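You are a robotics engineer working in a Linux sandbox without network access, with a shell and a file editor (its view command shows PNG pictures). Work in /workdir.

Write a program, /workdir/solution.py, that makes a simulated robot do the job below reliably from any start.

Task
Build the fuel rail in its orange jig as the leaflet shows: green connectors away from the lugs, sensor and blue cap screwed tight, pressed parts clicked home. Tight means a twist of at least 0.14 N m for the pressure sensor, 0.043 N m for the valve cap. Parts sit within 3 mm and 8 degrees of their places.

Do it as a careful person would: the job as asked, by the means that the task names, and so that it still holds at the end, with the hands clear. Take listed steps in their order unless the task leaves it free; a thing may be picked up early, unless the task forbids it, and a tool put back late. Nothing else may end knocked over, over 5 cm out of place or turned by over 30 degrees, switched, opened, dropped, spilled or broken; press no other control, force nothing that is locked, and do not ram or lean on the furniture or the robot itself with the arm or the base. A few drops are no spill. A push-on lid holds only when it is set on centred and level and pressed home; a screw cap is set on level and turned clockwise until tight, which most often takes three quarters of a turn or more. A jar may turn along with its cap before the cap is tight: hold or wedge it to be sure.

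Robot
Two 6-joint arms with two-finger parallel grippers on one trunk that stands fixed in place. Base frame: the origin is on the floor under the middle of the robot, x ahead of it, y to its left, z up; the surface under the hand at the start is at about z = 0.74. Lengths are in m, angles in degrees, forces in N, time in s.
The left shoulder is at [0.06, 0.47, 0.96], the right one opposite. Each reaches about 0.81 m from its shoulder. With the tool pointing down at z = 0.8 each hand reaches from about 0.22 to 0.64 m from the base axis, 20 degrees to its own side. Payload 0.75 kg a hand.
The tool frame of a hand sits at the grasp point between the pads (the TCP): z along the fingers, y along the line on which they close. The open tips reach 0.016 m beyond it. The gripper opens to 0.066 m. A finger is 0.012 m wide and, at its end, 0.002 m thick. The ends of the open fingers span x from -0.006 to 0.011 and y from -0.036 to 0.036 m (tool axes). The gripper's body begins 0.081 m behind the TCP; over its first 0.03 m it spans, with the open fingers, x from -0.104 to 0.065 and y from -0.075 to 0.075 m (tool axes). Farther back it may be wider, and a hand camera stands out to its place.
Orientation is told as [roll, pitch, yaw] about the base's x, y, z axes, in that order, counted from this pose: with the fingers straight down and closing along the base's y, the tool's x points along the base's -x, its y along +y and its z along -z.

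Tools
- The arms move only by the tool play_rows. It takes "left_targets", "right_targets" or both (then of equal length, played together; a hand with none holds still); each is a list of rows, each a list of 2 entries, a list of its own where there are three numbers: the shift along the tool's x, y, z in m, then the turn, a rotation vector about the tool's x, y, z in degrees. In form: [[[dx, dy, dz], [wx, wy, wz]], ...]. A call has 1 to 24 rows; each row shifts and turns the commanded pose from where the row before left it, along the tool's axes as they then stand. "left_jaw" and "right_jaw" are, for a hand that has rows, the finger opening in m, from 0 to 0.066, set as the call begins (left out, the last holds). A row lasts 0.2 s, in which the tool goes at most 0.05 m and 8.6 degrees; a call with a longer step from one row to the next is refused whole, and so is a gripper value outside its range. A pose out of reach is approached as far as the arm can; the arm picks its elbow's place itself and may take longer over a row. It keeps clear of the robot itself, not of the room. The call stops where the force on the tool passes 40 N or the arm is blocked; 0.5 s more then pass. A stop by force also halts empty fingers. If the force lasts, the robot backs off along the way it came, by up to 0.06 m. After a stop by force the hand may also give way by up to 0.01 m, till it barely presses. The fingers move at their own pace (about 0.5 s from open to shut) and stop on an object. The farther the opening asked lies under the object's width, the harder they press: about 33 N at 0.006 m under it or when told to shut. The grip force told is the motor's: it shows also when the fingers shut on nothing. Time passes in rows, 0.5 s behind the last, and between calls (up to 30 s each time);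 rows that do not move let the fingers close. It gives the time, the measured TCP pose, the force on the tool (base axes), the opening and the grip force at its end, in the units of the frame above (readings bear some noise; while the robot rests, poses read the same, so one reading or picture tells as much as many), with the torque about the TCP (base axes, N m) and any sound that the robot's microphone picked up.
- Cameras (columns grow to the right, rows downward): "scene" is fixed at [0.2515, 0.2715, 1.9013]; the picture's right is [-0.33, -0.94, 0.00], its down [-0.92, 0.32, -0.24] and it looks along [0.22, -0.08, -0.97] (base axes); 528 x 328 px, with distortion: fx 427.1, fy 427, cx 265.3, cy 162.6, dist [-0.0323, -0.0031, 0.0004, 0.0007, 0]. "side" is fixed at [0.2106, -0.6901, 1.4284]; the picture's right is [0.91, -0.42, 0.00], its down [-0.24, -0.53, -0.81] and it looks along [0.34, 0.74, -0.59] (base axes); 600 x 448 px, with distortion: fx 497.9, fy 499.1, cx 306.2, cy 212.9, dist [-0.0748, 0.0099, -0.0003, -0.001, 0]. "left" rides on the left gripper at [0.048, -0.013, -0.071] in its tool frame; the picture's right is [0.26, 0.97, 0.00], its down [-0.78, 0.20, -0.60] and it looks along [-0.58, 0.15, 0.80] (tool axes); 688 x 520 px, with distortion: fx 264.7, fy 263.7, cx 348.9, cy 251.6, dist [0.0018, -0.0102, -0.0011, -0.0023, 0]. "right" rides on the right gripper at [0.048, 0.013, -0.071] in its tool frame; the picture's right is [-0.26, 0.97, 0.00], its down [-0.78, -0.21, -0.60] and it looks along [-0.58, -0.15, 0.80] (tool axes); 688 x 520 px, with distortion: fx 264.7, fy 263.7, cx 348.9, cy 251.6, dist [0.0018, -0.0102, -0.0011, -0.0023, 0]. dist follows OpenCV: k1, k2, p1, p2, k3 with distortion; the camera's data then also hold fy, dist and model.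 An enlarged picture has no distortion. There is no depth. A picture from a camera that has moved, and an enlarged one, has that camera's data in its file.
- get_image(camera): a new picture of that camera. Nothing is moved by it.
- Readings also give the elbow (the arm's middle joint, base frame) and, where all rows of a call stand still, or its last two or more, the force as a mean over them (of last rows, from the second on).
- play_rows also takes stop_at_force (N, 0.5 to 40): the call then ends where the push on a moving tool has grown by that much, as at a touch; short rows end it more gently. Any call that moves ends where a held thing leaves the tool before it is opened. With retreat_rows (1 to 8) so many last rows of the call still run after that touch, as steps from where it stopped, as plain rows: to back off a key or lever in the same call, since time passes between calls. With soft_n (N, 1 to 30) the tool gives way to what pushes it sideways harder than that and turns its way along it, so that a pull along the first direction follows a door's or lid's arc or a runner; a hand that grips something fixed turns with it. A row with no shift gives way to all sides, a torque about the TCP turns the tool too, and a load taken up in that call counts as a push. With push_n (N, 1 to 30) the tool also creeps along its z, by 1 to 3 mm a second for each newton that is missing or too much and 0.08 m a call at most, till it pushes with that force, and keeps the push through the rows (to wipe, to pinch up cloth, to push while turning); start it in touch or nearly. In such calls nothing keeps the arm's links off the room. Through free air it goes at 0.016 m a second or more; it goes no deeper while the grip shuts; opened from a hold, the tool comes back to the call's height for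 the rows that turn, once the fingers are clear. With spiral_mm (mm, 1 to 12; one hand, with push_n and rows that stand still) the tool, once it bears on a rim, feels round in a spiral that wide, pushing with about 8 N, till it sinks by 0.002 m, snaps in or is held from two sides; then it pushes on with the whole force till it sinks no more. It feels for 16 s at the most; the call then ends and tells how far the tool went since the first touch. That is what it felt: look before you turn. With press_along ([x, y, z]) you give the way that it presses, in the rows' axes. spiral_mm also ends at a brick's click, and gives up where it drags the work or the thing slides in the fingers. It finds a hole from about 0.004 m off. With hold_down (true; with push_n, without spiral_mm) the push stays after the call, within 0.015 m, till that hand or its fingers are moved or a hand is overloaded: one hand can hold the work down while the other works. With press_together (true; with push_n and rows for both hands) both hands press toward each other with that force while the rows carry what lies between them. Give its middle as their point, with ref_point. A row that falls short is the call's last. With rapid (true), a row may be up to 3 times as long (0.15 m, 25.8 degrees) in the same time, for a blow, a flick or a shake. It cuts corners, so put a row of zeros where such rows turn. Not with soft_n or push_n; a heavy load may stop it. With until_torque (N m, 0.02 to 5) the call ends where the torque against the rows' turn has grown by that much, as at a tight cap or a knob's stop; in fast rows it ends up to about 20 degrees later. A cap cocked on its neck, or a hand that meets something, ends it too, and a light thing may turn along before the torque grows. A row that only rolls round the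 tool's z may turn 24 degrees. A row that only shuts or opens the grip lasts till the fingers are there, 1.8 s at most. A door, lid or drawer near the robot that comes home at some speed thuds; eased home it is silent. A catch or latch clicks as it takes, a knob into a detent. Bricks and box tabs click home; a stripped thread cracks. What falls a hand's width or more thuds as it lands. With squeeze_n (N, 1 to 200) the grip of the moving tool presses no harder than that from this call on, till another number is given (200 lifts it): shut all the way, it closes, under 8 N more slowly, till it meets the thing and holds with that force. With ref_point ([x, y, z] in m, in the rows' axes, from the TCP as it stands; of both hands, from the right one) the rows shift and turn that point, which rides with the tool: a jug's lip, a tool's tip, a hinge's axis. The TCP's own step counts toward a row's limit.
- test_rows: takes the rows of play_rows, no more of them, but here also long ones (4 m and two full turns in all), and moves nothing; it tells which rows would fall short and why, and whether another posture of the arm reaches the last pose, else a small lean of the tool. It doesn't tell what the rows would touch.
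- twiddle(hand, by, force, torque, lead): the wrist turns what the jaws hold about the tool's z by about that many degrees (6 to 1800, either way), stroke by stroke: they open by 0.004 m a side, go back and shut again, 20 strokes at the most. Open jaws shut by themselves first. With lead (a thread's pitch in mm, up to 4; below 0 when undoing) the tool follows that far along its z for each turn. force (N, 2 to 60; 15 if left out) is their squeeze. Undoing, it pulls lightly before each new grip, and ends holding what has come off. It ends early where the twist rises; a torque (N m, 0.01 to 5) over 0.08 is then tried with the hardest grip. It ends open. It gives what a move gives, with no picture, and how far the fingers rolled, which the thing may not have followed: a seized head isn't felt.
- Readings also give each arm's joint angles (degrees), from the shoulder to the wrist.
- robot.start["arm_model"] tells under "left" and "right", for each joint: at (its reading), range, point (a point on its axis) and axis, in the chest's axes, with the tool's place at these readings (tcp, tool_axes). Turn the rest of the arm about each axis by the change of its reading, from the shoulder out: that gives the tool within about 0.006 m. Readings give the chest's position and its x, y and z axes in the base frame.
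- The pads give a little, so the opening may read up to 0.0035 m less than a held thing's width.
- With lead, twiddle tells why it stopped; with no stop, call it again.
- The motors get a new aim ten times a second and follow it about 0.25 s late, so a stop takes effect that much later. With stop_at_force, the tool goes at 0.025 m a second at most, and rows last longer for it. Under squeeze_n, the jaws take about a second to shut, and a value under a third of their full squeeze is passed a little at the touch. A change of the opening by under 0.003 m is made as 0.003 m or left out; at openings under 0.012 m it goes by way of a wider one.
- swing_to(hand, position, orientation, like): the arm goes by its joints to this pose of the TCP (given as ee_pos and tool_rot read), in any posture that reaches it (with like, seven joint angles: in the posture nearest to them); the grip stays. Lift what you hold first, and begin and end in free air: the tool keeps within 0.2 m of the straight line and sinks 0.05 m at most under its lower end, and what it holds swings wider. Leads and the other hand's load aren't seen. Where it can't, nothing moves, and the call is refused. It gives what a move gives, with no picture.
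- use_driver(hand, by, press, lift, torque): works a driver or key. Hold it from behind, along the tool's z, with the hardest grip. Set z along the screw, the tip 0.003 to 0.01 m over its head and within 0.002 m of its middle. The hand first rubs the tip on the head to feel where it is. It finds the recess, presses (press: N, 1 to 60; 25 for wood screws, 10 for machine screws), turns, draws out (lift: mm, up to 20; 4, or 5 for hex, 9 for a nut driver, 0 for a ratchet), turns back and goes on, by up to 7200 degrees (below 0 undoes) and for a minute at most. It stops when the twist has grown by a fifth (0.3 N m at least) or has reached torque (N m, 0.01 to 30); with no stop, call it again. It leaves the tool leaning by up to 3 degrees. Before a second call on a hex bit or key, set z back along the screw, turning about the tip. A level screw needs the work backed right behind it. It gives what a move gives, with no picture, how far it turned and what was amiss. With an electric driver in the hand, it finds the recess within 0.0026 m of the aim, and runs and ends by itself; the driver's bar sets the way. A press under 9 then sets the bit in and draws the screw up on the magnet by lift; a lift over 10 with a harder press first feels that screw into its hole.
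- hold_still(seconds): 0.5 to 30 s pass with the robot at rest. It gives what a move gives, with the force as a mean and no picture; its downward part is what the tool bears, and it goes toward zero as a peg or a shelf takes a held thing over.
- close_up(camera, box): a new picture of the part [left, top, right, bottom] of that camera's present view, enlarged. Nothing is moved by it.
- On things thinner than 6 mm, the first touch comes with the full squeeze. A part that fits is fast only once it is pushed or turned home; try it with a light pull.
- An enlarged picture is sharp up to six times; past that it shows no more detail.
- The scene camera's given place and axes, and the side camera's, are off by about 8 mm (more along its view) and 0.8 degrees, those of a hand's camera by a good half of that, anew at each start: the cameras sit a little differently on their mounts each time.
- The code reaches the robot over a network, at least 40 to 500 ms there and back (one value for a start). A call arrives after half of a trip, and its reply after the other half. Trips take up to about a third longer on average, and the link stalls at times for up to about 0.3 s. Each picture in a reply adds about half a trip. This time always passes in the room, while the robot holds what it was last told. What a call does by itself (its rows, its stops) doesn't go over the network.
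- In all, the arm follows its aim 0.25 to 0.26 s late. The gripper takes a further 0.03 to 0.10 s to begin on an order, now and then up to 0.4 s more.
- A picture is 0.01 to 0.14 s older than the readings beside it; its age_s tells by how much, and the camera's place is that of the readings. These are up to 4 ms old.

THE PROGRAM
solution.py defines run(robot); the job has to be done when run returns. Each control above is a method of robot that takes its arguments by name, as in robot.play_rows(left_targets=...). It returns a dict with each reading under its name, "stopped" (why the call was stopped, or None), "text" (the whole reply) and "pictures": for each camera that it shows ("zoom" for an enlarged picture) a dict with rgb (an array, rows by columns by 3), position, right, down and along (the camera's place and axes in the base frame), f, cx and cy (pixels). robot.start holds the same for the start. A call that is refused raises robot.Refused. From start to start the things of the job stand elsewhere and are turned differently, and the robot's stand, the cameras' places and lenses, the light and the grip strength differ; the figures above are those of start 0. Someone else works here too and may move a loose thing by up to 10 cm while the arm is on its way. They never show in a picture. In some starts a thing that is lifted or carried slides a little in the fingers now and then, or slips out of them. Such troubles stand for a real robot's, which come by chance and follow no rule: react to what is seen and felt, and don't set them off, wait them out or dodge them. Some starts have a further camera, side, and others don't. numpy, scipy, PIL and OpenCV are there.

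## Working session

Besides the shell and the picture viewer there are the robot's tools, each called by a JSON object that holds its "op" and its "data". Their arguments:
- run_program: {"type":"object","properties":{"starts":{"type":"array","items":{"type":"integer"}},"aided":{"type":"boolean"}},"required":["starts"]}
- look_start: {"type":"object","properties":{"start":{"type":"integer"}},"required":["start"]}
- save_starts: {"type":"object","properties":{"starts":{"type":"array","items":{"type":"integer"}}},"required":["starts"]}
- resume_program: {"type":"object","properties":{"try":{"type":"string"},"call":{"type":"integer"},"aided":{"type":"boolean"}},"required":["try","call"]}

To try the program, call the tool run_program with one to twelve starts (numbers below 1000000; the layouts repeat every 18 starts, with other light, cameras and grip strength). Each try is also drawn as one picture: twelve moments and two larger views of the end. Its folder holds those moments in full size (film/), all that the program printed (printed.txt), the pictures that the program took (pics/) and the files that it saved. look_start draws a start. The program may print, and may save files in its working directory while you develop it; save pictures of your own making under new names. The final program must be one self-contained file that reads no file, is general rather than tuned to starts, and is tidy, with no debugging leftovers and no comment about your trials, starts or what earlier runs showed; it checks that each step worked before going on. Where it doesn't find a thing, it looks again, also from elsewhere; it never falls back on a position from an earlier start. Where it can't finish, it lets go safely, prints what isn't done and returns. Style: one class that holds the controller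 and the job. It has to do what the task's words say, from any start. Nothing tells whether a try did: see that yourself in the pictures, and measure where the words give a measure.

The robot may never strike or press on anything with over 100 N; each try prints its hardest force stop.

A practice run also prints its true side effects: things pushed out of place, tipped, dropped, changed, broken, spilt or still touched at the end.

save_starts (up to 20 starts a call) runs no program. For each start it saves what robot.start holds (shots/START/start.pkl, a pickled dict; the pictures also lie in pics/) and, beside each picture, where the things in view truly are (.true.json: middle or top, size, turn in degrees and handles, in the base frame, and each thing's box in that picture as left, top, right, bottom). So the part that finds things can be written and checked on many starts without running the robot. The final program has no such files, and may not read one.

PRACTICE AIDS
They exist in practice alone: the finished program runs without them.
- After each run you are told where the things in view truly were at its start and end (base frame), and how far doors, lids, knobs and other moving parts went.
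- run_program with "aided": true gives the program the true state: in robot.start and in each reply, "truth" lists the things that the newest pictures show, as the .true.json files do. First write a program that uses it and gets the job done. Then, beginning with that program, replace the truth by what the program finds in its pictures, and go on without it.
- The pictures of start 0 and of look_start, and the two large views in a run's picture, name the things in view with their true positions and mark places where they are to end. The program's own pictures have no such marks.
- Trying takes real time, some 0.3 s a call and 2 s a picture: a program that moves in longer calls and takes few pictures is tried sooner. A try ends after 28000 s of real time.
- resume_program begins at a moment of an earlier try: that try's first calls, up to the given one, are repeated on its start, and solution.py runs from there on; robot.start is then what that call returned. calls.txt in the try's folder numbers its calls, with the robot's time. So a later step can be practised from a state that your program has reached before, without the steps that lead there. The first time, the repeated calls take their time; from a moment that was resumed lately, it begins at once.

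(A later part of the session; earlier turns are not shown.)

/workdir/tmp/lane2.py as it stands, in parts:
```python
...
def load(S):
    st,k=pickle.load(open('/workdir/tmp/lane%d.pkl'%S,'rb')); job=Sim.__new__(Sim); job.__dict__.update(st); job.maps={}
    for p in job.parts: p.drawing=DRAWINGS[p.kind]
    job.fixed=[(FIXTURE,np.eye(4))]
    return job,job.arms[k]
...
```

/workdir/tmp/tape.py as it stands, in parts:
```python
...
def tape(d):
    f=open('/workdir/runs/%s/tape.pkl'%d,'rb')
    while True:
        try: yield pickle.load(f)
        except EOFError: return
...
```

```bash
cd /workdir; for d in runs/052_*; do echo -n "$d: "; grep -E "checkpoint|Traceback|Error|stopped" $d/log.txt | awk '{printf "%s %s %s %s| ", $1,$5,$6,$7}' | sed 's/ DONE//g'; echo; done
```

```text
runs/052_start27: #108 survey  | #172 rail | #195 inlet cap| #246 damper | #325 valve cap| #423 sensor | #463 bush | #529 bush FAILED | 
runs/052_start32: #107 survey  | #165 rail | #187 inlet cap| #212 damper | #274 valve cap| #389 sensor | #448 bush | #507 bush | #545 injector | #582 injector | #631 injector | #684 injector | #724 ring | #764 ring | #800 ring | #842 ring | #871 nozzle cap| #913 nozzle cap| #953 nozzle cap| #990 nozzle cap| 
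runs/052_start33: #113 survey  | #141 rail | #164 inlet cap| #202 damper | #276 row 24 (left| #282 row 24 (left| #288 row 24 (left| #294 row 24 (left| #344 valve cap| #352 row 5 (right| #461 sensor | #497 bush | #555 bush | #609 injector | #662 injector | #711 injector | #754 injector | #782 ring | #808 ring | #836 ring | #854 row 3 (left| #856 row 3 (left| #861 ring | #882 nozzle cap| #911 nozzle cap| #938 nozzle cap| #958 nozzle cap| 
runs/052_start34: #108 survey  | #130 row 3 (right| #230 survey  | #280 survey  | #330 survey  | #330 rail FAILED | 
runs/052_start35: #112 survey  | #135 rail | #155 inlet cap| #186 damper | #252 valve cap| #361 sensor | #410 bush | #462 bush | #500 injector | #541 injector | #588 injector | #639 injector | #667 ring | #708 ring | #752 ring | #799 ring | #824 nozzle cap| #860 nozzle cap| #897 nozzle cap| #934 nozzle cap| 
runs/052_start36: #109 survey  | #151 rail | #179 inlet cap| #202 damper | #290 valve cap| #393 sensor | #429 bush | #483 bush | #522 injector | #570 injector | #624 injector | #681 injector | #706 ring | #729 ring | #766 ring | #808 ring | #832 nozzle cap| #853 nozzle cap| #877 nozzle cap| #899 nozzle cap| 
runs/052_start37: #108 survey  | #115 row 6 (right| #167 rail | #193 inlet cap| #224 damper | #312 valve cap| #423 sensor | #483 bush | #535 bush | #589 injector | #597 row 6 (left| #671 injector | #708 injector | #756 injector | #789 ring | #801 row 4 (right| #807 row 3 (right| #810 row 3 (right| #818 ring | #819 row 3 (right| #858 ring | #903 ring | #921 nozzle cap| #965 nozzle cap| #1002 nozzle cap| #1037 nozzle cap| 
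runs/052_start44: #106 survey  | #157 survey  | #211 rail | #235 inlet cap| #260 damper | #336 valve cap| #434 sensor | #471 bush | #509 bush | #556 injector | #611 injector | #644 injector | #683 injector | #714 ring | #739 ring | #779 ring | #821 ring | #844 nozzle cap| #869 nozzle cap| #895 nozzle cap| #937 nozzle cap| 
runs/052_start47: #107 survey  | #139 rail | #162 inlet cap| #186 damper | #266 valve cap| #377 sensor | #416 bush | #470 bush | #522 injector | #545 row 7 (right| #653 injector | #688 injector | #734 injector | #759 ring | #783 ring | #803 row 3 (left| #906 ring | #1058 ring FAILED | 
```

```bash
cd /workdir && sed -n '/checkpoint survey/,$p' runs/052_start34/log.txt | cut -c1-250 | head -50; echo ======; sed -n '/#463.*checkpoint/,$p' runs/052_start27/log.txt | cut -c1-220 | head -70
```

```text
#108 t=200 cpu=60 checkpoint survey
#108 t=200 cpu=60 STEP rail [0. 0.]
#108 t=200 cpu=67 SET ASIDE injector
#108 t=200 cpu=67 take injector [13.5 78.3 16.5] tilt 90
#110 t=235 cpu=67   follow injector f0110_1.jpg merit 0.76 [0.1 0.6 0.3] [-0.5 -0.1  0.5]
#115 t=243 cpu=67   close_on right w 16.7 end 1 lean -100 open 15.6 [ 0.5 -0.9] q [26. 57. 54.  7. 78. 15.]
#118 t=252 cpu=71   follow injector f0118_2.jpg merit 0.75 [ 0.6 -0.6 -0.2] [-0.   0.2  0.7]
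#122 t=259 cpu=71 put down True [-232.6 -171.2    8.6]
#122 t=259 cpu=75 take rail [-11.3 139.7  -0.1] tilt 0
#124 t=267 cpu=76   follow rail f0124_3.jpg merit 0.71 [-0.2  0.3  0.3] [-0. -0. -0.]
#127 t=273 cpu=76   close_on right w 22.0 end 0 lean 20 open 20.8 [ 0.5 -0. ] q [28. 50. 68. -2. 41. 14.]
#129 t=280 cpu=76   tuck from [56.1 49.1 62.1 -2.1 47.  12.5] to [ 53.  49.  68. -20.  87. 132.] load 9.00 roll 14 rows 32
   #130 play_rows: stopped in row 3 (right hand): the held thing left the tool; the commanded pose is now the measured one
#131 t=283 cpu=76   relieved [55.9 48.9 56.6 -3.2 52.5 15.5] load 10.25
#133 t=286 cpu=76 LOST rail
#133 t=286 cpu=76 survey [-254.22  -21.94    0.  ] 253.53627566944652
#151 t=320 cpu=77 views 10
#151 t=320 cpu=86 surveyed; missing ['rail'] rss 466 139
#151 t=320 cpu=86 survey [-254.22  -21.94    0.  ] 353.5362756694465
#180 t=375 cpu=87 views 18
#180 t=375 cpu=99 surveyed; missing ['rail'] rss 466 139
#180 t=375 cpu=99 survey None 2000.0
#230 t=464 cpu=102 views 32
#230 t=464 cpu=111 surveyed; missing ['rail'] rss 507 140
#230 t=464 cpu=111 checkpoint survey
#230 t=464 cpu=112 survey None 2000.0
#280 t=544 cpu=114 views 32
#280 t=544 cpu=128 surveyed; missing ['rail'] rss 507 140
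#280 t=544 cpu=128 checkpoint survey
#280 t=544 cpu=128 survey None 2000.0
#330 t=630 cpu=131 views 32
#330 t=630 cpu=145 surveyed; missing ['rail'] rss 507 140
#330 t=630 cpu=145 checkpoint survey
#330 t=630 cpu=147 checkpoint rail FAILED
======
#463 t=978 cpu=123 checkpoint bush DONE
#463 t=978 cpu=123 STEP bush [93. 26.]
#463 t=978 cpu=124   cant [-0.4  0.   0.9] 26.0
#463 t=978 cpu=124 SHOVE bush [285.5 208.9   8.3] room inf
#466 t=996 cpu=131   follow bush f0466_43.jpg merit 0.72 [1.2 1.  0.1] [0.9 1.4 1.1]
#472 t=1009 cpu=131 LOST bush
#472 t=1009 cpu=131 survey [318.09 204.02   0.  ] 73.76017805117361
#478 t=1015 cpu=131 views 4
#478 t=1015 cpu=132 surveyed; missing [] rss 473 131
#478 t=1015 cpu=132 shoved (array([311. , 215.6,   9.4]), 'room 3.5')
#478 t=1015 cpu=132 take bush [311.  215.6   9.4] tilt 93
#480 t=1021 cpu=133   follow bush f0480_44.jpg merit 0.82 [-0.6  0.1  0.5] [-0.7 -0.9  3.1]
#483 t=1026 cpu=133   close_on right w 17.8 end 0 lean -50 open 16.5 [ 1.1 -0.4] q [ 15.  67.  46.  36.  38. -54.]
#486 t=1038 cpu=138   follow bush f0486_45.jpg merit 0.79 [ 0.4 -0.   0. ] [ 0.1 -1.7 -0.1]
#490 t=1045 cpu=138 put down True [  52.5 -226.4    9.2]
#490 t=1045 cpu=139 take bush [  52.5 -226.4    9.2] tilt 90
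#492 t=1050 cpu=140   follow bush f0492_46.jpg merit 0.73 [-1.2 -0.3  0.2] [-1.9 -0.2 -0.5]
#495 t=1055 cpu=140   close_on right w 9.8 end 1 lean -90 open 8.6 [1.2 1.3] q [ 66.  60.  50.   2.  73. -30.]
#496 t=1057 cpu=140 meeting cost 8.1 fitting 6.4
#501 t=1070 cpu=140   follow bush f0501_47.jpg merit 0.83 [0.2 0.1 1.4] [ 0.2  5.4 -0.9]
#504 t=1076 cpu=140   close_on left w 17.8 end 0 lean 10 open 16.5 [ 0.5 -0.4] q [49. 40. 87. 63. 39. 92.]
#506 t=1080 cpu=140 handed [True, False] [16.5, 18.5]
#509 t=1088 cpu=141   follow bush f0509_48.jpg merit 0.84 [ 0.3 -0.3  0.2] [ 0.3 -0.5  0.3]
#509 t=1088 cpu=141   follow rail f0509_49.jpg merit 0.77 [-0.8 -0.2  0.2] [-0.   0.  -0.1]
#515 t=1096 cpu=141   push left at [ 0.5 -0.5  4.2] 3:1.1 3:0.1 5:-0.1 no click [-0.1 -0.   0.3] open 16.5 q [42. 60. 44.  9. 55. 66.]
#520 t=1104 cpu=141   look_at bush left covered [0.38 0.08] -> 0.00
#521 t=1104 cpu=141   follow rail f0521_50.jpg merit 0.82 [-1.2 -0.2  0.2] [ 0. -0.  0.]
#521 t=1104 cpu=142   follow bush f0521_51.jpg merit 0.03 [-3.8 -2.5 -0.7] [ 19.6 -29.5   1.9]
#521 t=1104 cpu=142   inspect None
#522 t=1107 cpu=142   look_at bush left covered [0.   0.08] -> 0.00
#523 t=1107 cpu=142   follow rail f0523_52.jpg merit 0.81 [-1.1 -0.2  0.2] [-0.  0. -0.]
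#523 t=1107 cpu=143   follow bush f0523_53.jpg merit 0.03 [-4.6  0.3  2.1] [-23.5 -34.2  60.2]
#523 t=1107 cpu=143   inspect None
#523 t=1107 cpu=143 LOST bush
#523 t=1107 cpu=143 survey [93. 26.  0.] 73.76017805117361
#529 t=1113 cpu=143 views 4
#529 t=1113 cpu=144 surveyed; missing [] rss 473 131
#529 t=1113 cpu=144 SHOVE bush [120.6 211.5   8.9] room inf
#529 t=1113 cpu=145 shoved (array([120.6, 211.5,   8.9]), 'room inf')
#529 t=1113 cpu=145 SHOVE bush [120.6 211.5   8.9] room inf
#529 t=1113 cpu=146 shoved (array([120.6, 211.5,   8.9]), 'room inf')
#529 t=1113 cpu=146 SHOVE bush [120.6 211.5   8.9] room inf
#529 t=1113 cpu=147 shoved (array([120.6, 211.5,   8.9]), 'room inf')
#529 t=1113 cpu=147 SHOVE bush [120.6 211.5   8.9] room inf
#529 t=1113 cpu=148 shoved (array([120.6, 211.5,   8.9]), 'room inf')
#529 t=1113 cpu=148 SHOVE bush [120.6 211.5   8.9] room inf
#529 t=1113 cpu=149 shoved (array([120.6, 211.5,   8.9]), 'room inf')
#529 t=1113 cpu=149 SHOVE bush [120.6 211.5   8.9] room inf
#529 t=1113 cpu=150 shoved (array([120.6, 211.5,   8.9]), 'room inf')
#529 t=1113 cpu=150 take bush [120.6 211.5   8.9] tilt 94
#529 t=1113 cpu=150 SHOVE bush [120.6 211.5   8.9] room inf
#529 t=1113 cpu=151 shoved (array([120.6, 211.5,   8.9]), 'room inf')
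#529 t=1113 cpu=151 SHOVE bush [120.6 211.5   8.9] room inf
#529 t=1113 cpu=152 shoved (array([120.6, 211.5,   8.9]), 'room inf')
#529 t=1113 cpu=152 SHOVE bush [120.6 211.5   8.9] room inf
#529 t=1113 cpu=153 shoved (array([120.6, 211.5,   8.9]), 'room inf')
#529 t=1113 cpu=153 SHOVE bush [120.6 211.5   8.9] room inf
#529 t=1113 cpu=154 shoved (array([120.6, 211.5,   8.9]), 'room inf')
#529 t=1113 cpu=154 SHOVE bush [120.6 211.5   8.9] room inf
#529 t=1113 cpu=155 shoved (array([120.6, 211.5,   8.9]), 'room inf')
#529 t=1113 cpu=155 SHOVE bush [120.6 211.5   8.9] room inf
#529 t=1113 cpu=156 shoved (array([120.6, 211.5,   8.9]), 'room inf')
#529 t=1113 cpu=156 take bush [120.6 211.5   8.9] tilt 94
#529 t=1113 cpu=156 SHOVE bush [120.6 211.5   8.9] room inf
#529 t=1113 cpu=157 shoved (array([120.6, 211.5,   8.9]), 'room inf')
#529 t=1113 cpu=157 SHOVE bush [120.6 211.5   8.9] room inf
#529 t=1113 cpu=158 shoved (array([120.6, 211.5,   8.9]), 'room inf')
#529 t=1113 cpu=158 SHOVE bush [120.6 211.5   8.9] room inf
#529 t=1113 cpu=159 shoved (array([120.6, 211.5,   8.9]), 'room inf')
#529 t=1113 cpu=159 SHOVE bush [120.6 211.5   8.9] room inf
```

View /workdir/runs/052_start34/film.png

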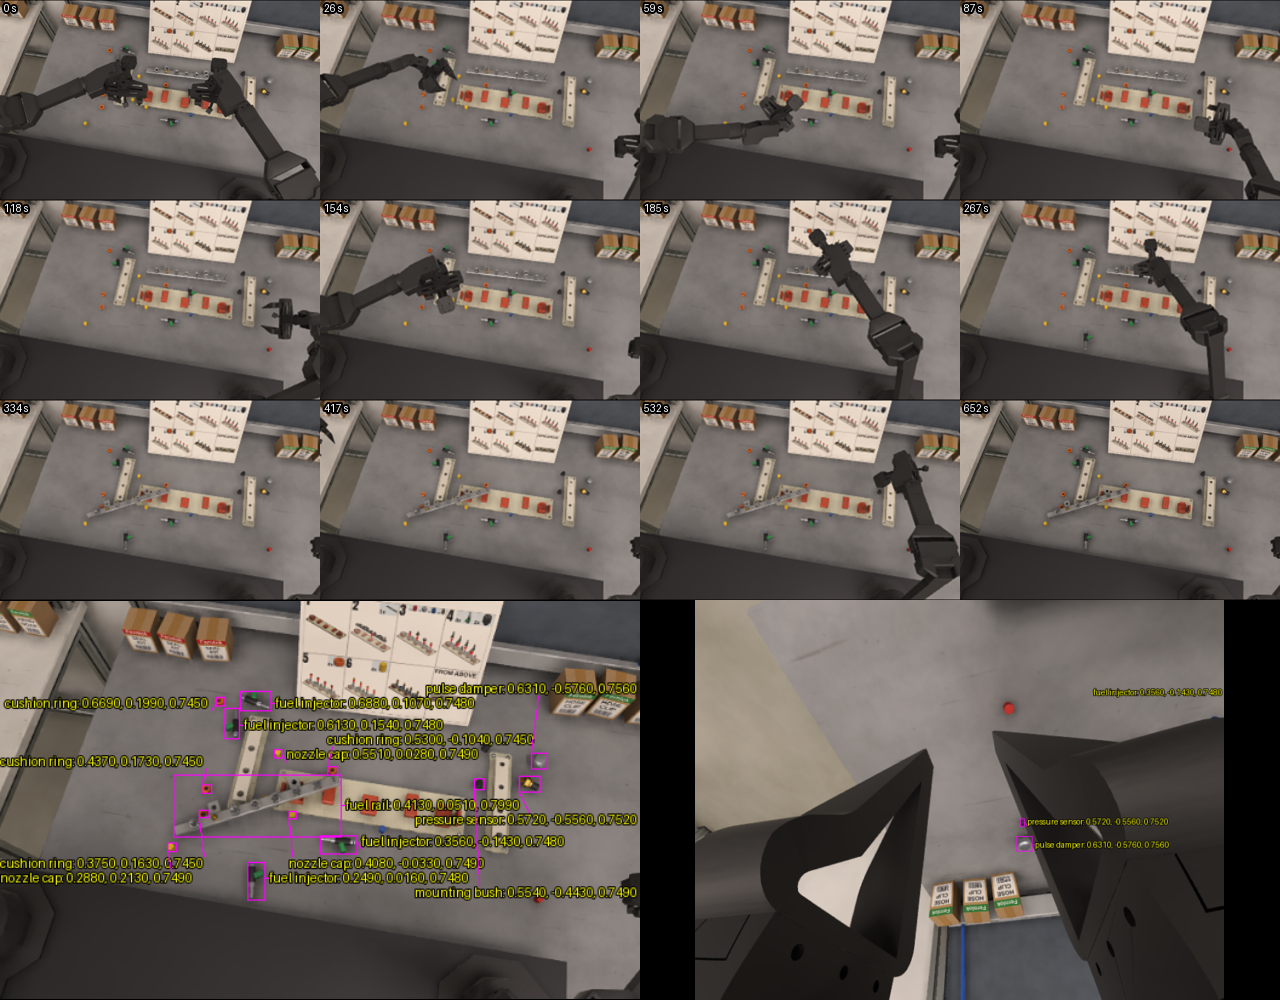

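```bash
cd /workdir && cat tmp/replay.py; cat tmp/t1.py; cat > tmp/tp.py <<'EOF'
import pickle,sys,numpy as np
d=sys.argv[1]; a,b=int(sys.argv[2]),int(sys.argv[3])
f=open(d+'/tape.pkl','rb'); n=0
while True:
    try: name,k,r=pickle.load(f)
    except EOFError: break
    if a<=n<=b and name!='close_up':
        for h in ('left','right'):
            if h+'_targets' in k or k.get('hand')==h:
                rows=k.get(h+'_targets',[])
                print(n,name,h,'rows',len(rows),'max mm %.0f deg %.1f'%(max([np.linalg.norm(x[0])*1000 for x in rows]+[0]),max([np.linalg.norm(x[1]) for x in rows]+[0])),'t',r['clock'],'pos',r[h+'_ee_pos'],'rot',r[h+'_tool_rot'],'w',r[h+'_grip_width'],'ff',r[h+'_finger_force'],'F',r[h+'_wrist_force'],r['stopped'] or '', [l for l in r['text'].splitlines() if l.startswith('heard')] or '')
    n+=1
EOF
python3 tmp/tp.py runs/052_start34 125 133; python3 tmp/tp.py runs/047_start19 116 122;  python3 tmp/tp.py runs/036_start3 159 166
```

```text
exec(open('/workdir/tmp/t1.py').read())
class Replay:
    Refused=KeyError
    def __init__(self,d):
        self.f=open(d+'/tape.pkl','rb'); self.start=pickle.load(self.f)[2]; self.n=0; self.clock=0
    def __getattr__(self,name):
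        def go(**k):
            nm,kk,r=pickle.load(self.f); assert nm==name,(nm,name,self.n)
            self.n+=1; self.clock=r.get('clock',0)
            r['pictures']={c:{**p,'rgb':cv2.imdecode(p['rgb'],1)} for c,p in r['pictures'].items()}
            return r
        return go
def views_of(job,d,n0,n1):
    """views of the close-ups between calls n0 and n1, with the job's calibration"""
    f=open(d+'/tape.pkl','rb'); pickle.load(f); out=[]
    for n in range(1,n1+1):
        nm,k,r=pickle.load(f)
        if nm!='close_up':
            job.reading=r
            if n>n0-3:
                for a in job.arms: job.read(a)
        elif n>n0:
            shot=r['pictures']['zoom']; shot['rgb']=cv2.imdecode(shot['rgb'],1)
            v=job.view_of(job.arms[k['camera']=='right'],shot); v.n=n; out.append(v)
    return out
import sys; sys.path.insert(0,'/workdir/dev')
import os; os.chdir('/tmp')
src=open('/workdir/dev/job.py').read()+open('/workdir/dev/harness.py').read()+open('/workdir/dev/common.py').read()
exec(src)
class R: 
    n=0; clock=0; Refused=Exception
def offline(path, tape=None):
    r=R(); f=open(os.path.dirname(path)+'/tape.pkl','rb'); r.start=pickle.load(f)[2]
    job=X.restore(r,path); return job
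125 swing_to right rows 0 max mm 0 deg 0.0 t 268.6 pos [0.5771, -0.1976, 0.8276] rot [2.9, -20.3, 14.8] w 0.0515 ff 0.1 F [5.5, 2.3, -0.6]  
126 play_rows right rows 10 max mm 20 deg 0.6 t 271.4 pos [0.5941, -0.1915, 0.7798] rot [2.8, -20.5, 14.9] w 0.0315 ff 0.0 F [3.9, 1.9, -1.4]  
127 play_rows right rows 1 max mm 0 deg 0.0 t 272.6 pos [0.5942, -0.1915, 0.7798] rot [2.9, -20.5, 15.2] w 0.0208 ff 32.6 F [11.2, 6.5, -0.4]  
128 play_rows right rows 6 max mm 18 deg 1.1 t 274.6 pos [0.6051, -0.1849, 0.8093] rot [3.0, -20.3, 15.7] w 0.0208 ff 32.6 F [-11.9, -6.1, -5.4]  
129 play_rows right rows 20 max mm 27 deg 2.4 t 279.6 pos [0.4101, 0.0415, 0.8175] rot [2.9, -21.7, 44.1] w 0.0208 ff 32.9 F [9.9, 15.0, -1.0]  
130 play_rows right rows 17 max mm 27 deg 4.9 t 281.8 pos [0.4197, 0.0455, 0.8446] rot [2.9, -21.9, 41.2] w 0.0 ff 25.4 F [-8.5, -11.2, -2.8] stopped in row 3 (right hand): the held thing left the tool; the commanded pose is now the measured one 
131 swing_to right rows 0 max mm 0 deg 0.0 t 282.7 pos [0.4204, 0.0462, 0.8469] rot [3.0, -22.1, 41.2] w 0.0 ff 25.5 F [-5.6, -8.1, -5.1]  
132 play_rows right rows 1 max mm 0 deg 0.0 t 284.0 pos [0.4205, 0.0463, 0.8472] rot [3.0, -22.1, 41.2] w 0.0309 ff 0.1 F [4.5, 7.4, -2.6]  
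133 play_rows right rows 6 max mm 16 deg 0.6 t 285.9 pos [0.4093, 0.0365, 0.8842] rot [3.0, -22.1, 41.1] w 0.0309 ff 0.0 F [1.2, 2.0, -1.6]  
116 play_rows right rows 1 max mm 0 deg 0.0 t 248.9 pos [0.5923, -0.1003, 0.7772] rot [-2.1, -33.9, 38.9] w 0.0216 ff 31.8 F [-3.5, -2.3, 1.3]  
117 play_rows right rows 6 max mm 22 deg 1.2 t 250.8 pos [0.6037, -0.0925, 0.8059] rot [-2.1, -33.5, 38.9] w 0.0216 ff 32.1 F [0.8, 0.2, -5.2]  
118 play_rows right rows 17 max mm 29 deg 2.6 t 255.1 pos [0.4281, 0.0806, 0.8076] rot [-2.0, -33.7, 60.5] w 0.0216 ff 31.7 F [-5.1, -6.1, -4.7]  
119 play_rows right rows 22 max mm 26 deg 6.3 t 260.4 pos [0.4933, -0.042, 0.8604] rot [-14.5, -38.2, 3.2] w 0.0216 ff 32.1 F [11.4, 16.5, -4.7]  
120 play_rows right rows 22 max mm 37 deg 6.4 t 265.6 pos [0.4146, -0.2517, 0.8301] rot [-71.0, -65.2, 14.0] w 0.0208 ff 32.5 F [-2.5, -3.1, -2.8]  
121 play_rows right rows 17 max mm 19 deg 4.9 t 268.5 pos [0.4208, -0.2077, 0.8362] rot [-27.9, -57.1, -11.4] w 0.0 ff 24.8 F [-0.6, -1.1, -0.2] stopped in row 7 (right hand): the held thing left the tool; the commanded pose is now the measured one 
122 swing_to right rows 0 max mm 0 deg 0.0 t 269.4 pos [0.4217, -0.2075, 0.8374] rot [-28.4, -57.4, -10.7] w 0.0 ff 25.1 F [0.1, -0.5, -4.8]  
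159 play_rows right rows 14 max mm 30 deg 7.3 t 291.3 pos [0.4273, -0.0952, 0.8202] rot [3.0, 1.7, 13.6] w 0.045 ff 0.0 F [0.2, 0.4, -2.2]  
161 swing_to right rows 0 max mm 0 deg 0.0 t 292.6 pos [0.4271, -0.0953, 0.8203] rot [3.0, 1.7, 13.6] w 0.045 ff 0.1 F [-5.3, -4.6, -2.4]  
162 play_rows right rows 11 max mm 19 deg 1.3 t 295.4 pos [0.4271, -0.0917, 0.7711] rot [2.2, 2.1, 13.6] w 0.0248 ff 0.1 F [2.0, 1.8, -2.3]  
163 play_rows right rows 1 max mm 0 deg 0.0 t 296.4 pos [0.4272, -0.0919, 0.7712] rot [2.2, 2.1, 13.5] w 0.014 ff 32.9 F [0.7, 1.5, 0.1]  
164 play_rows right rows 6 max mm 22 deg 1.4 t 298.2 pos [0.4276, -0.0934, 0.8009] rot [2.0, 2.2, 13.7] w 0.014 ff 32.6 F [-3.3, -3.3, -3.0]  
165 play_rows right rows 12 max mm 43 deg 4.0 t 302.8 pos [0.2906, 0.0376, 0.8266] rot [1.3, 2.3, 29.7] w 0.0 ff 25.5 F [-3.7, -7.3, -1.1] stopped in row 7 (right hand): the held thing left the tool; the commanded pose is now the measured one 
166 swing_to right rows 0 max mm 0 deg 0.0 t 303.6 pos [0.2907, 0.0377, 0.8267] rot [1.3, 2.3, 29.7] w 0.0 ff 25.8 F [-3.1, -6.3, -3.2]  
```

```bash
cd /workdir && for d in runs/04[3-7]_start* runs/052_start*; do [ -f $d/log.txt ] && awk -v d=$d '/ cant /{on=1; print d, $0} on&&/push|inspect|LOST|checkpoint/{print "     ", substr($0,1,200)} /checkpoint/{on=0}' $d/log.txt; done | cut -c1-200; python3 tmp/tp.py runs/052_start27 509 521 | cut -c1-200; ls runs/052_start27/film | head -20
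```

```text
runs/043_start0 #437 t=1013 cpu=85   cant [-0.4  0.   0.9] 26.0
      #464 t=1076 cpu=86   push left at [-0.4 -0.6  5.5] 3:3.7 3:0.5 3:0.1 5:0.2 no click [-0.3  0.8  1. ] open 16.3 q [41. 60. 43. 10. 57. 65.]
      #469 t=1083 cpu=87   inspect None
      #469 t=1083 cpu=87 LOST bush
      #636 t=1379 cpu=119 checkpoint bush FAILED
runs/043_start5 #468 t=952 cpu=109   cant [-0.4  0.   0.9] 26.0
      #496 t=1011 cpu=110   push left at [0.6 0.2 6.5] 3:4.2 3:1.1 3:0.1 3:0.2 5:-0.0 no click [-0.   0.8  0.1] open 16.5 q [41. 60. 43. 11. 56. 65.]
      #501 t=1017 cpu=111   inspect (array([0.3, 0. , 0.8]), array([0.5, 0. ]))
      #514 t=1035 cpu=111   push left at [ 0.5 -0.1  0.3] 3:0.1 5:-0.1 7:-0.2 9:-0.1 12:-0.2 15:-0.3 18:-0.6 21:-1.3 CLICK [ 0.2 -0.3 -0.9] open 65.8 q [ 44.  53.  58.  16.  45. 137.]
      #516 t=1037 cpu=111   inspect (array([ 0.3, -0.3,  0. ]), array([0.8, 0. ]))
      #516 t=1037 cpu=111 checkpoint bush DONE
runs/043_start9 #504 t=1000 cpu=86   cant [-0.3  0.1  0.9] 20.0
      #513 t=1028 cpu=90 LOST bush
      #527 t=1056 cpu=97 LOST bush
      #578 t=1146 cpu=104   push left at [ 1.1 -0.7  6.1] 3:0.9 3:-0.5 3:-0.8 5:-0.6 no click [ 0.   1.1 -0.4] open 16.3 q [45. 61. 41. -2. 57. 60.]
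      #583 t=1152 cpu=105   inspect None
      #583 t=1152 cpu=105 LOST bush
      #756 t=1393 cpu=138 checkpoint bush FAILED
runs/045_start9 #504 t=0 cpu=8   cant [-0.3  0.1  0.9] 20.0
      #513 t=1033 cpu=13 LOST bush
      #527 t=1060 cpu=22 LOST bush
      #545 t=1087 cpu=23 LOST bush
      #551 t=1091 cpu=47 checkpoint bush FAILED
runs/046_start0 #437 t=0 cpu=9   cant [-0.4  0.   0.9] 26.0
      #466 t=1086 cpu=11   push left at [-0.5  1.1  3.7] 3:1.2 3:0.7 5:0.3 no click [-0.3  0.7  0.2] open 16.6 q [41. 61. 42. 10. 57. 65.]
      #474 t=1105 cpu=11   inspect (array([0.5, 0.1, 1. ]), array([0.1, 0. ]))
      #487 t=1134 cpu=11   push left at [0.7 0.1 0.3] 3:0.3 5:0.2 7:0.1 9:0.0 12:-0.1 15:-0.8 CLICK [ 0.7  0.3 -0.5] open 65.3 q [ 47.  53.  59.   7.  40. -30.]
      #490 t=1139 cpu=12   inspect (array([-0.2,  0. , -0.2]), array([0.3, 0. ]))
      #490 t=1139 cpu=12 checkpoint bush DONE
runs/052_start27 #463 t=978 cpu=124   cant [-0.4  0.   0.9] 26.0
      #472 t=1009 cpu=131 LOST bush
      #515 t=1096 cpu=141   push left at [ 0.5 -0.5  4.2] 3:1.1 3:0.1 5:-0.1 no click [-0.1 -0.   0.3] open 16.5 q [42. 60. 44.  9. 55. 66.]
      #521 t=1104 cpu=142   inspect None
      #523 t=1107 cpu=143   inspect None
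      #523 t=1107 cpu=143 LOST bush
      #529 t=1113 cpu=226 checkpoint bush FAILED
runs/052_start36 #429 t=852 cpu=128   cant [-0.3  0.1  0.9] 20.0
      #458 t=909 cpu=130   push left at [-0.5  0.9  6.9] 3:2.5 3:2.4 5:-0.4 5:-0.3 no click [-0.3  0.1 -0.4] open 16.3 q [44. 62. 39. -1. 60. 59.]
      #466 t=926 cpu=131   inspect (array([0.5, 0. , 0.8]), array([0.2, 0. ]))
      #479 t=945 cpu=131   push right at [0.3 0.  1.2] 3:1.6 5:1.3 7:1.3 9:1.1 12:1.1 15:1.1 18:0.9 21:0.3 CLICK [-0.2 -0.2  0.1] open 66.0 q [ 44.  56.  52.  18.  45. -22.]
      #483 t=957 cpu=132   inspect (array([-0.2, -0. , -0.4]), array([0.1, 0. ]))
      #483 t=957 cpu=132 checkpoint bush DONE
510 swing_to left rows 0 max mm 0 deg 0.0 t 1089.3 pos [0.5331, 0.0141, 0.8185] rot [-23.2, -0.1, 28.9] w 0.0165 ff 32.5 F [-2.9, 2.1, -2.0]  
511 play_rows left rows 6 max mm 26 deg 2.3 t 1091.1 pos [0.5291, 0.0149, 0.8054] rot [-22.4, 0.3, 28.5] w 0.0165 ff 33.1 F [-1.7, 1.4, -1.3]  
512 play_rows left rows 3 max mm 25 deg 2.1 t 1092.4 pos [0.5291, 0.0157, 0.8024] rot [-22.2, 0.1, 28.3] w 0.0165 ff 33.3 F [-1.8, 0.9, 4.8]  
513 play_rows left rows 3 max mm 3 deg 0.4 t 1093.6 pos [0.5294, 0.0156, 0.8014] rot [-22.4, 0.2, 28.4] w 0.0165 ff 32.8 F [-0.9, 3.1, 9.0]  
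514 play_rows left rows 3 max mm 6 deg 0.6 t 1094.9 pos [0.5297, 0.0152, 0.801] rot [-22.7, 0.3, 28.6] w 0.0165 ff 33.2 F [17.3, -14.4, 12.6]  
515 swing_to left rows 0 max mm 0 deg 0.0 t 1095.8 pos [0.5294, 0.0155, 0.8015] rot [-22.6, 0.3, 28.5] w 0.0165 ff 32.8 F [-15.7, 13.1, -1.9]  
516 play_rows left rows 1 max mm 0 deg 0.0 t 1096.6 pos [0.5304, 0.0151, 0.8004] rot [-22.9, 0.2, 28.7] w 0.0264 ff 0.1 F [16.9, -16.0, -1.8]  
517 play_rows left rows 8 max mm 13 deg 1.2 t 1098.8 pos [0.5316, 0.0057, 0.7964] rot [-22.8, 0.1, 28.9] w 0.0264 ff 0.0 F [25.4, -22.3, -2.4]  
518 play_rows left rows 1 max mm 0 deg 0.0 t 1099.7 pos [0.5316, 0.0058, 0.7964] rot [-22.8, 0.2, 28.9] w 0.0264 ff 0.1 F [23.5, -21.1, -1.9]  
519 play_rows left rows 5 max mm 19 deg 0.9 t 1101.4 pos [0.524, 0.0196, 0.8271] rot [-22.6, 0.1, 28.8] w 0.0264 ff 0.1 F [0.0, -0.2, -0.9]  
520 play_rows left rows 10 max mm 49 deg 8.0 t 1104.3 pos [0.5425, 0.0702, 0.8445] rot [-35.4, -11.4, -1.0] w 0.0264 ff 0.1 F [-9.4, 5.6, 0.2]  
00_0s.png
01_33s.png
02_73s.png
03_114s.png
04_168s.png
05_274s.png
06_383s.png
07_527s.png
08_731s.png
09_859s.png
10_1012s.png
11_1148s.png
```

```bash
cd /workdir && sed -n '/#783.*checkpoint/,$p' runs/052_start47/log.txt | cut -c1-220 | head -120
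```

```text
#783 t=1664 cpu=178 checkpoint ring DONE
#783 t=1664 cpu=178 STEP ring [46.5  0. ]
#783 t=1664 cpu=178 take ring [-410.   212.4   -0.2] tilt 0
#785 t=1670 cpu=179   follow ring f0785_85.jpg merit 0.82 [-0.9 -0.   0.1] [0.1 0.  0. ]
#790 t=1679 cpu=179   close_on left w 21.0 end 0 lean 10 open 18.6 [3.5 2.2] q [ 1. 60. 51. -2. 58. -3.]
#793 t=1687 cpu=179   follow ring f0793_86.jpg merit 0.60 [0.9 1.5 0.8] [ 0.1 -1.8 -1. ]
#793 t=1687 cpu=179   follow injector f0793_87.jpg merit 0.77 [ 0.  -0.1  0. ] [ 0.1  0.  -0.6]
#795 t=1689 cpu=179   follow ring f0795_88.jpg merit 0.65 [ 0.   0.1 -0.1] [ 0.1  0.  -0. ]
#795 t=1689 cpu=179   follow injector f0795_89.jpg merit 0.76 [-0.7 -0.5 -0.1] [ 0.1  0.1 -0.6]
   #803 play_rows: stopped in row 3 (left hand): the held thing left the tool; the commanded pose is now the measured one
#805 t=1704 cpu=180   push left at [-0.4  0.3 25. ] 3:18.0 3:9.7 3:8.6 3:8.7 5:7.2 5:-1.9 no click [-1.  -1.4 -1.9] open 16.7 q [51. 57. 37. -3. 77.  3.]
#808 t=1706 cpu=180   follow injector f0808_90.jpg merit 0.62 [-0.   0.1  0.1] [-0.   0.1 -0.4]
#808 t=1706 cpu=180   follow ring f0808_91.jpg merit 0.46 [ 0.   0.9 14.4] [ 0.2 -0.2 40.6]
#808 t=1706 cpu=180   inspect (array([-0. ,  0.9, 14.4]), array([ 0.2, -0. ]))
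#808 t=1706 cpu=180 take ring [ 46.5   0.9 116.4] tilt 0
#812 t=1720 cpu=181   follow ring f0812_92.jpg merit 0.20 [-3.6 -0.4  0.1] [0.  0.  0.1]
#812 t=1720 cpu=181 LOST ring
#812 t=1720 cpu=181 survey [46.46  0.85  0.  ] 71.52443057161611
#819 t=1733 cpu=181 views 4
#819 t=1733 cpu=182 surveyed; missing ['ring'] rss 497 131
#819 t=1733 cpu=182 survey [46.46  0.85  0.  ] 171.5244305716161
#828 t=1745 cpu=182 views 6
#828 t=1745 cpu=184 surveyed; missing ['ring'] rss 497 131
#828 t=1745 cpu=184 survey None 2000.0
#878 t=1817 cpu=187 views 32
#878 t=1817 cpu=193 surveyed; missing ['ring'] rss 497 137
#878 t=1817 cpu=194 take ring [-331.2  228.7   -0.2] tilt 0
#882 t=1836 cpu=194   follow ring f0882_93.jpg merit 0.80 [-0.5 -0.7  0.1] [ 0. -0.  0.]
#887 t=1845 cpu=194   close_on left w 21.0 end 0 lean 20 open 18.6 [-0.6 -1.1] q [  8.  57.  58.   3.  44. -14.]
#890 t=1851 cpu=194   follow ring f0890_94.jpg merit 0.51 [0.2 0.3 0.4] [-0.4  1.5  0. ]
#890 t=1851 cpu=194   follow injector f0890_95.jpg merit 0.64 [-0.1  0.2  0. ] [ 0.2  0.2 -0.6]
#903 t=1870 cpu=195   push left at [ 1.2  0.5 26. ] 3:22.4 3:21.9 5:21.4 7:20.8 no click [ 0.5 -0.3 21. ] open 18.6 q [ 49.  42.  62.   4.  53. -18.]
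#906 t=1873 cpu=195   follow injector f0906_96.jpg merit 0.51 [-0.1  0.3  0.1] [-0.2  0.3 -0.7]
#906 t=1873 cpu=195   follow ring f0906_97.jpg merit 0.67 [ -0.2  -0.3 -21.3] [ 0.1  0.1 45. ]
#906 t=1873 cpu=195   inspect (array([-0.1, -0.2, -0.5]), array([ 0.2, -0. ]))
#906 t=1873 cpu=195 checkpoint ring DONE
#906 t=1873 cpu=195 STEP ring [139.5   0. ]
#906 t=1873 cpu=196 survey None 2000.0
#956 t=1944 cpu=199 views 32
#956 t=1944 cpu=205 surveyed; missing ['ring'] rss 521 149
#956 t=1944 cpu=206 survey None 2000.0
#1006 t=2025 cpu=209 views 32
#1006 t=2025 cpu=214 surveyed; missing ['ring'] rss 521 149
#1006 t=2025 cpu=214 survey None 2000.0
#1058 t=2109 cpu=216 views 32
#1058 t=2109 cpu=221 surveyed; missing ['ring'] rss 521 149
#1058 t=2109 cpu=222 checkpoint ring FAILED
```

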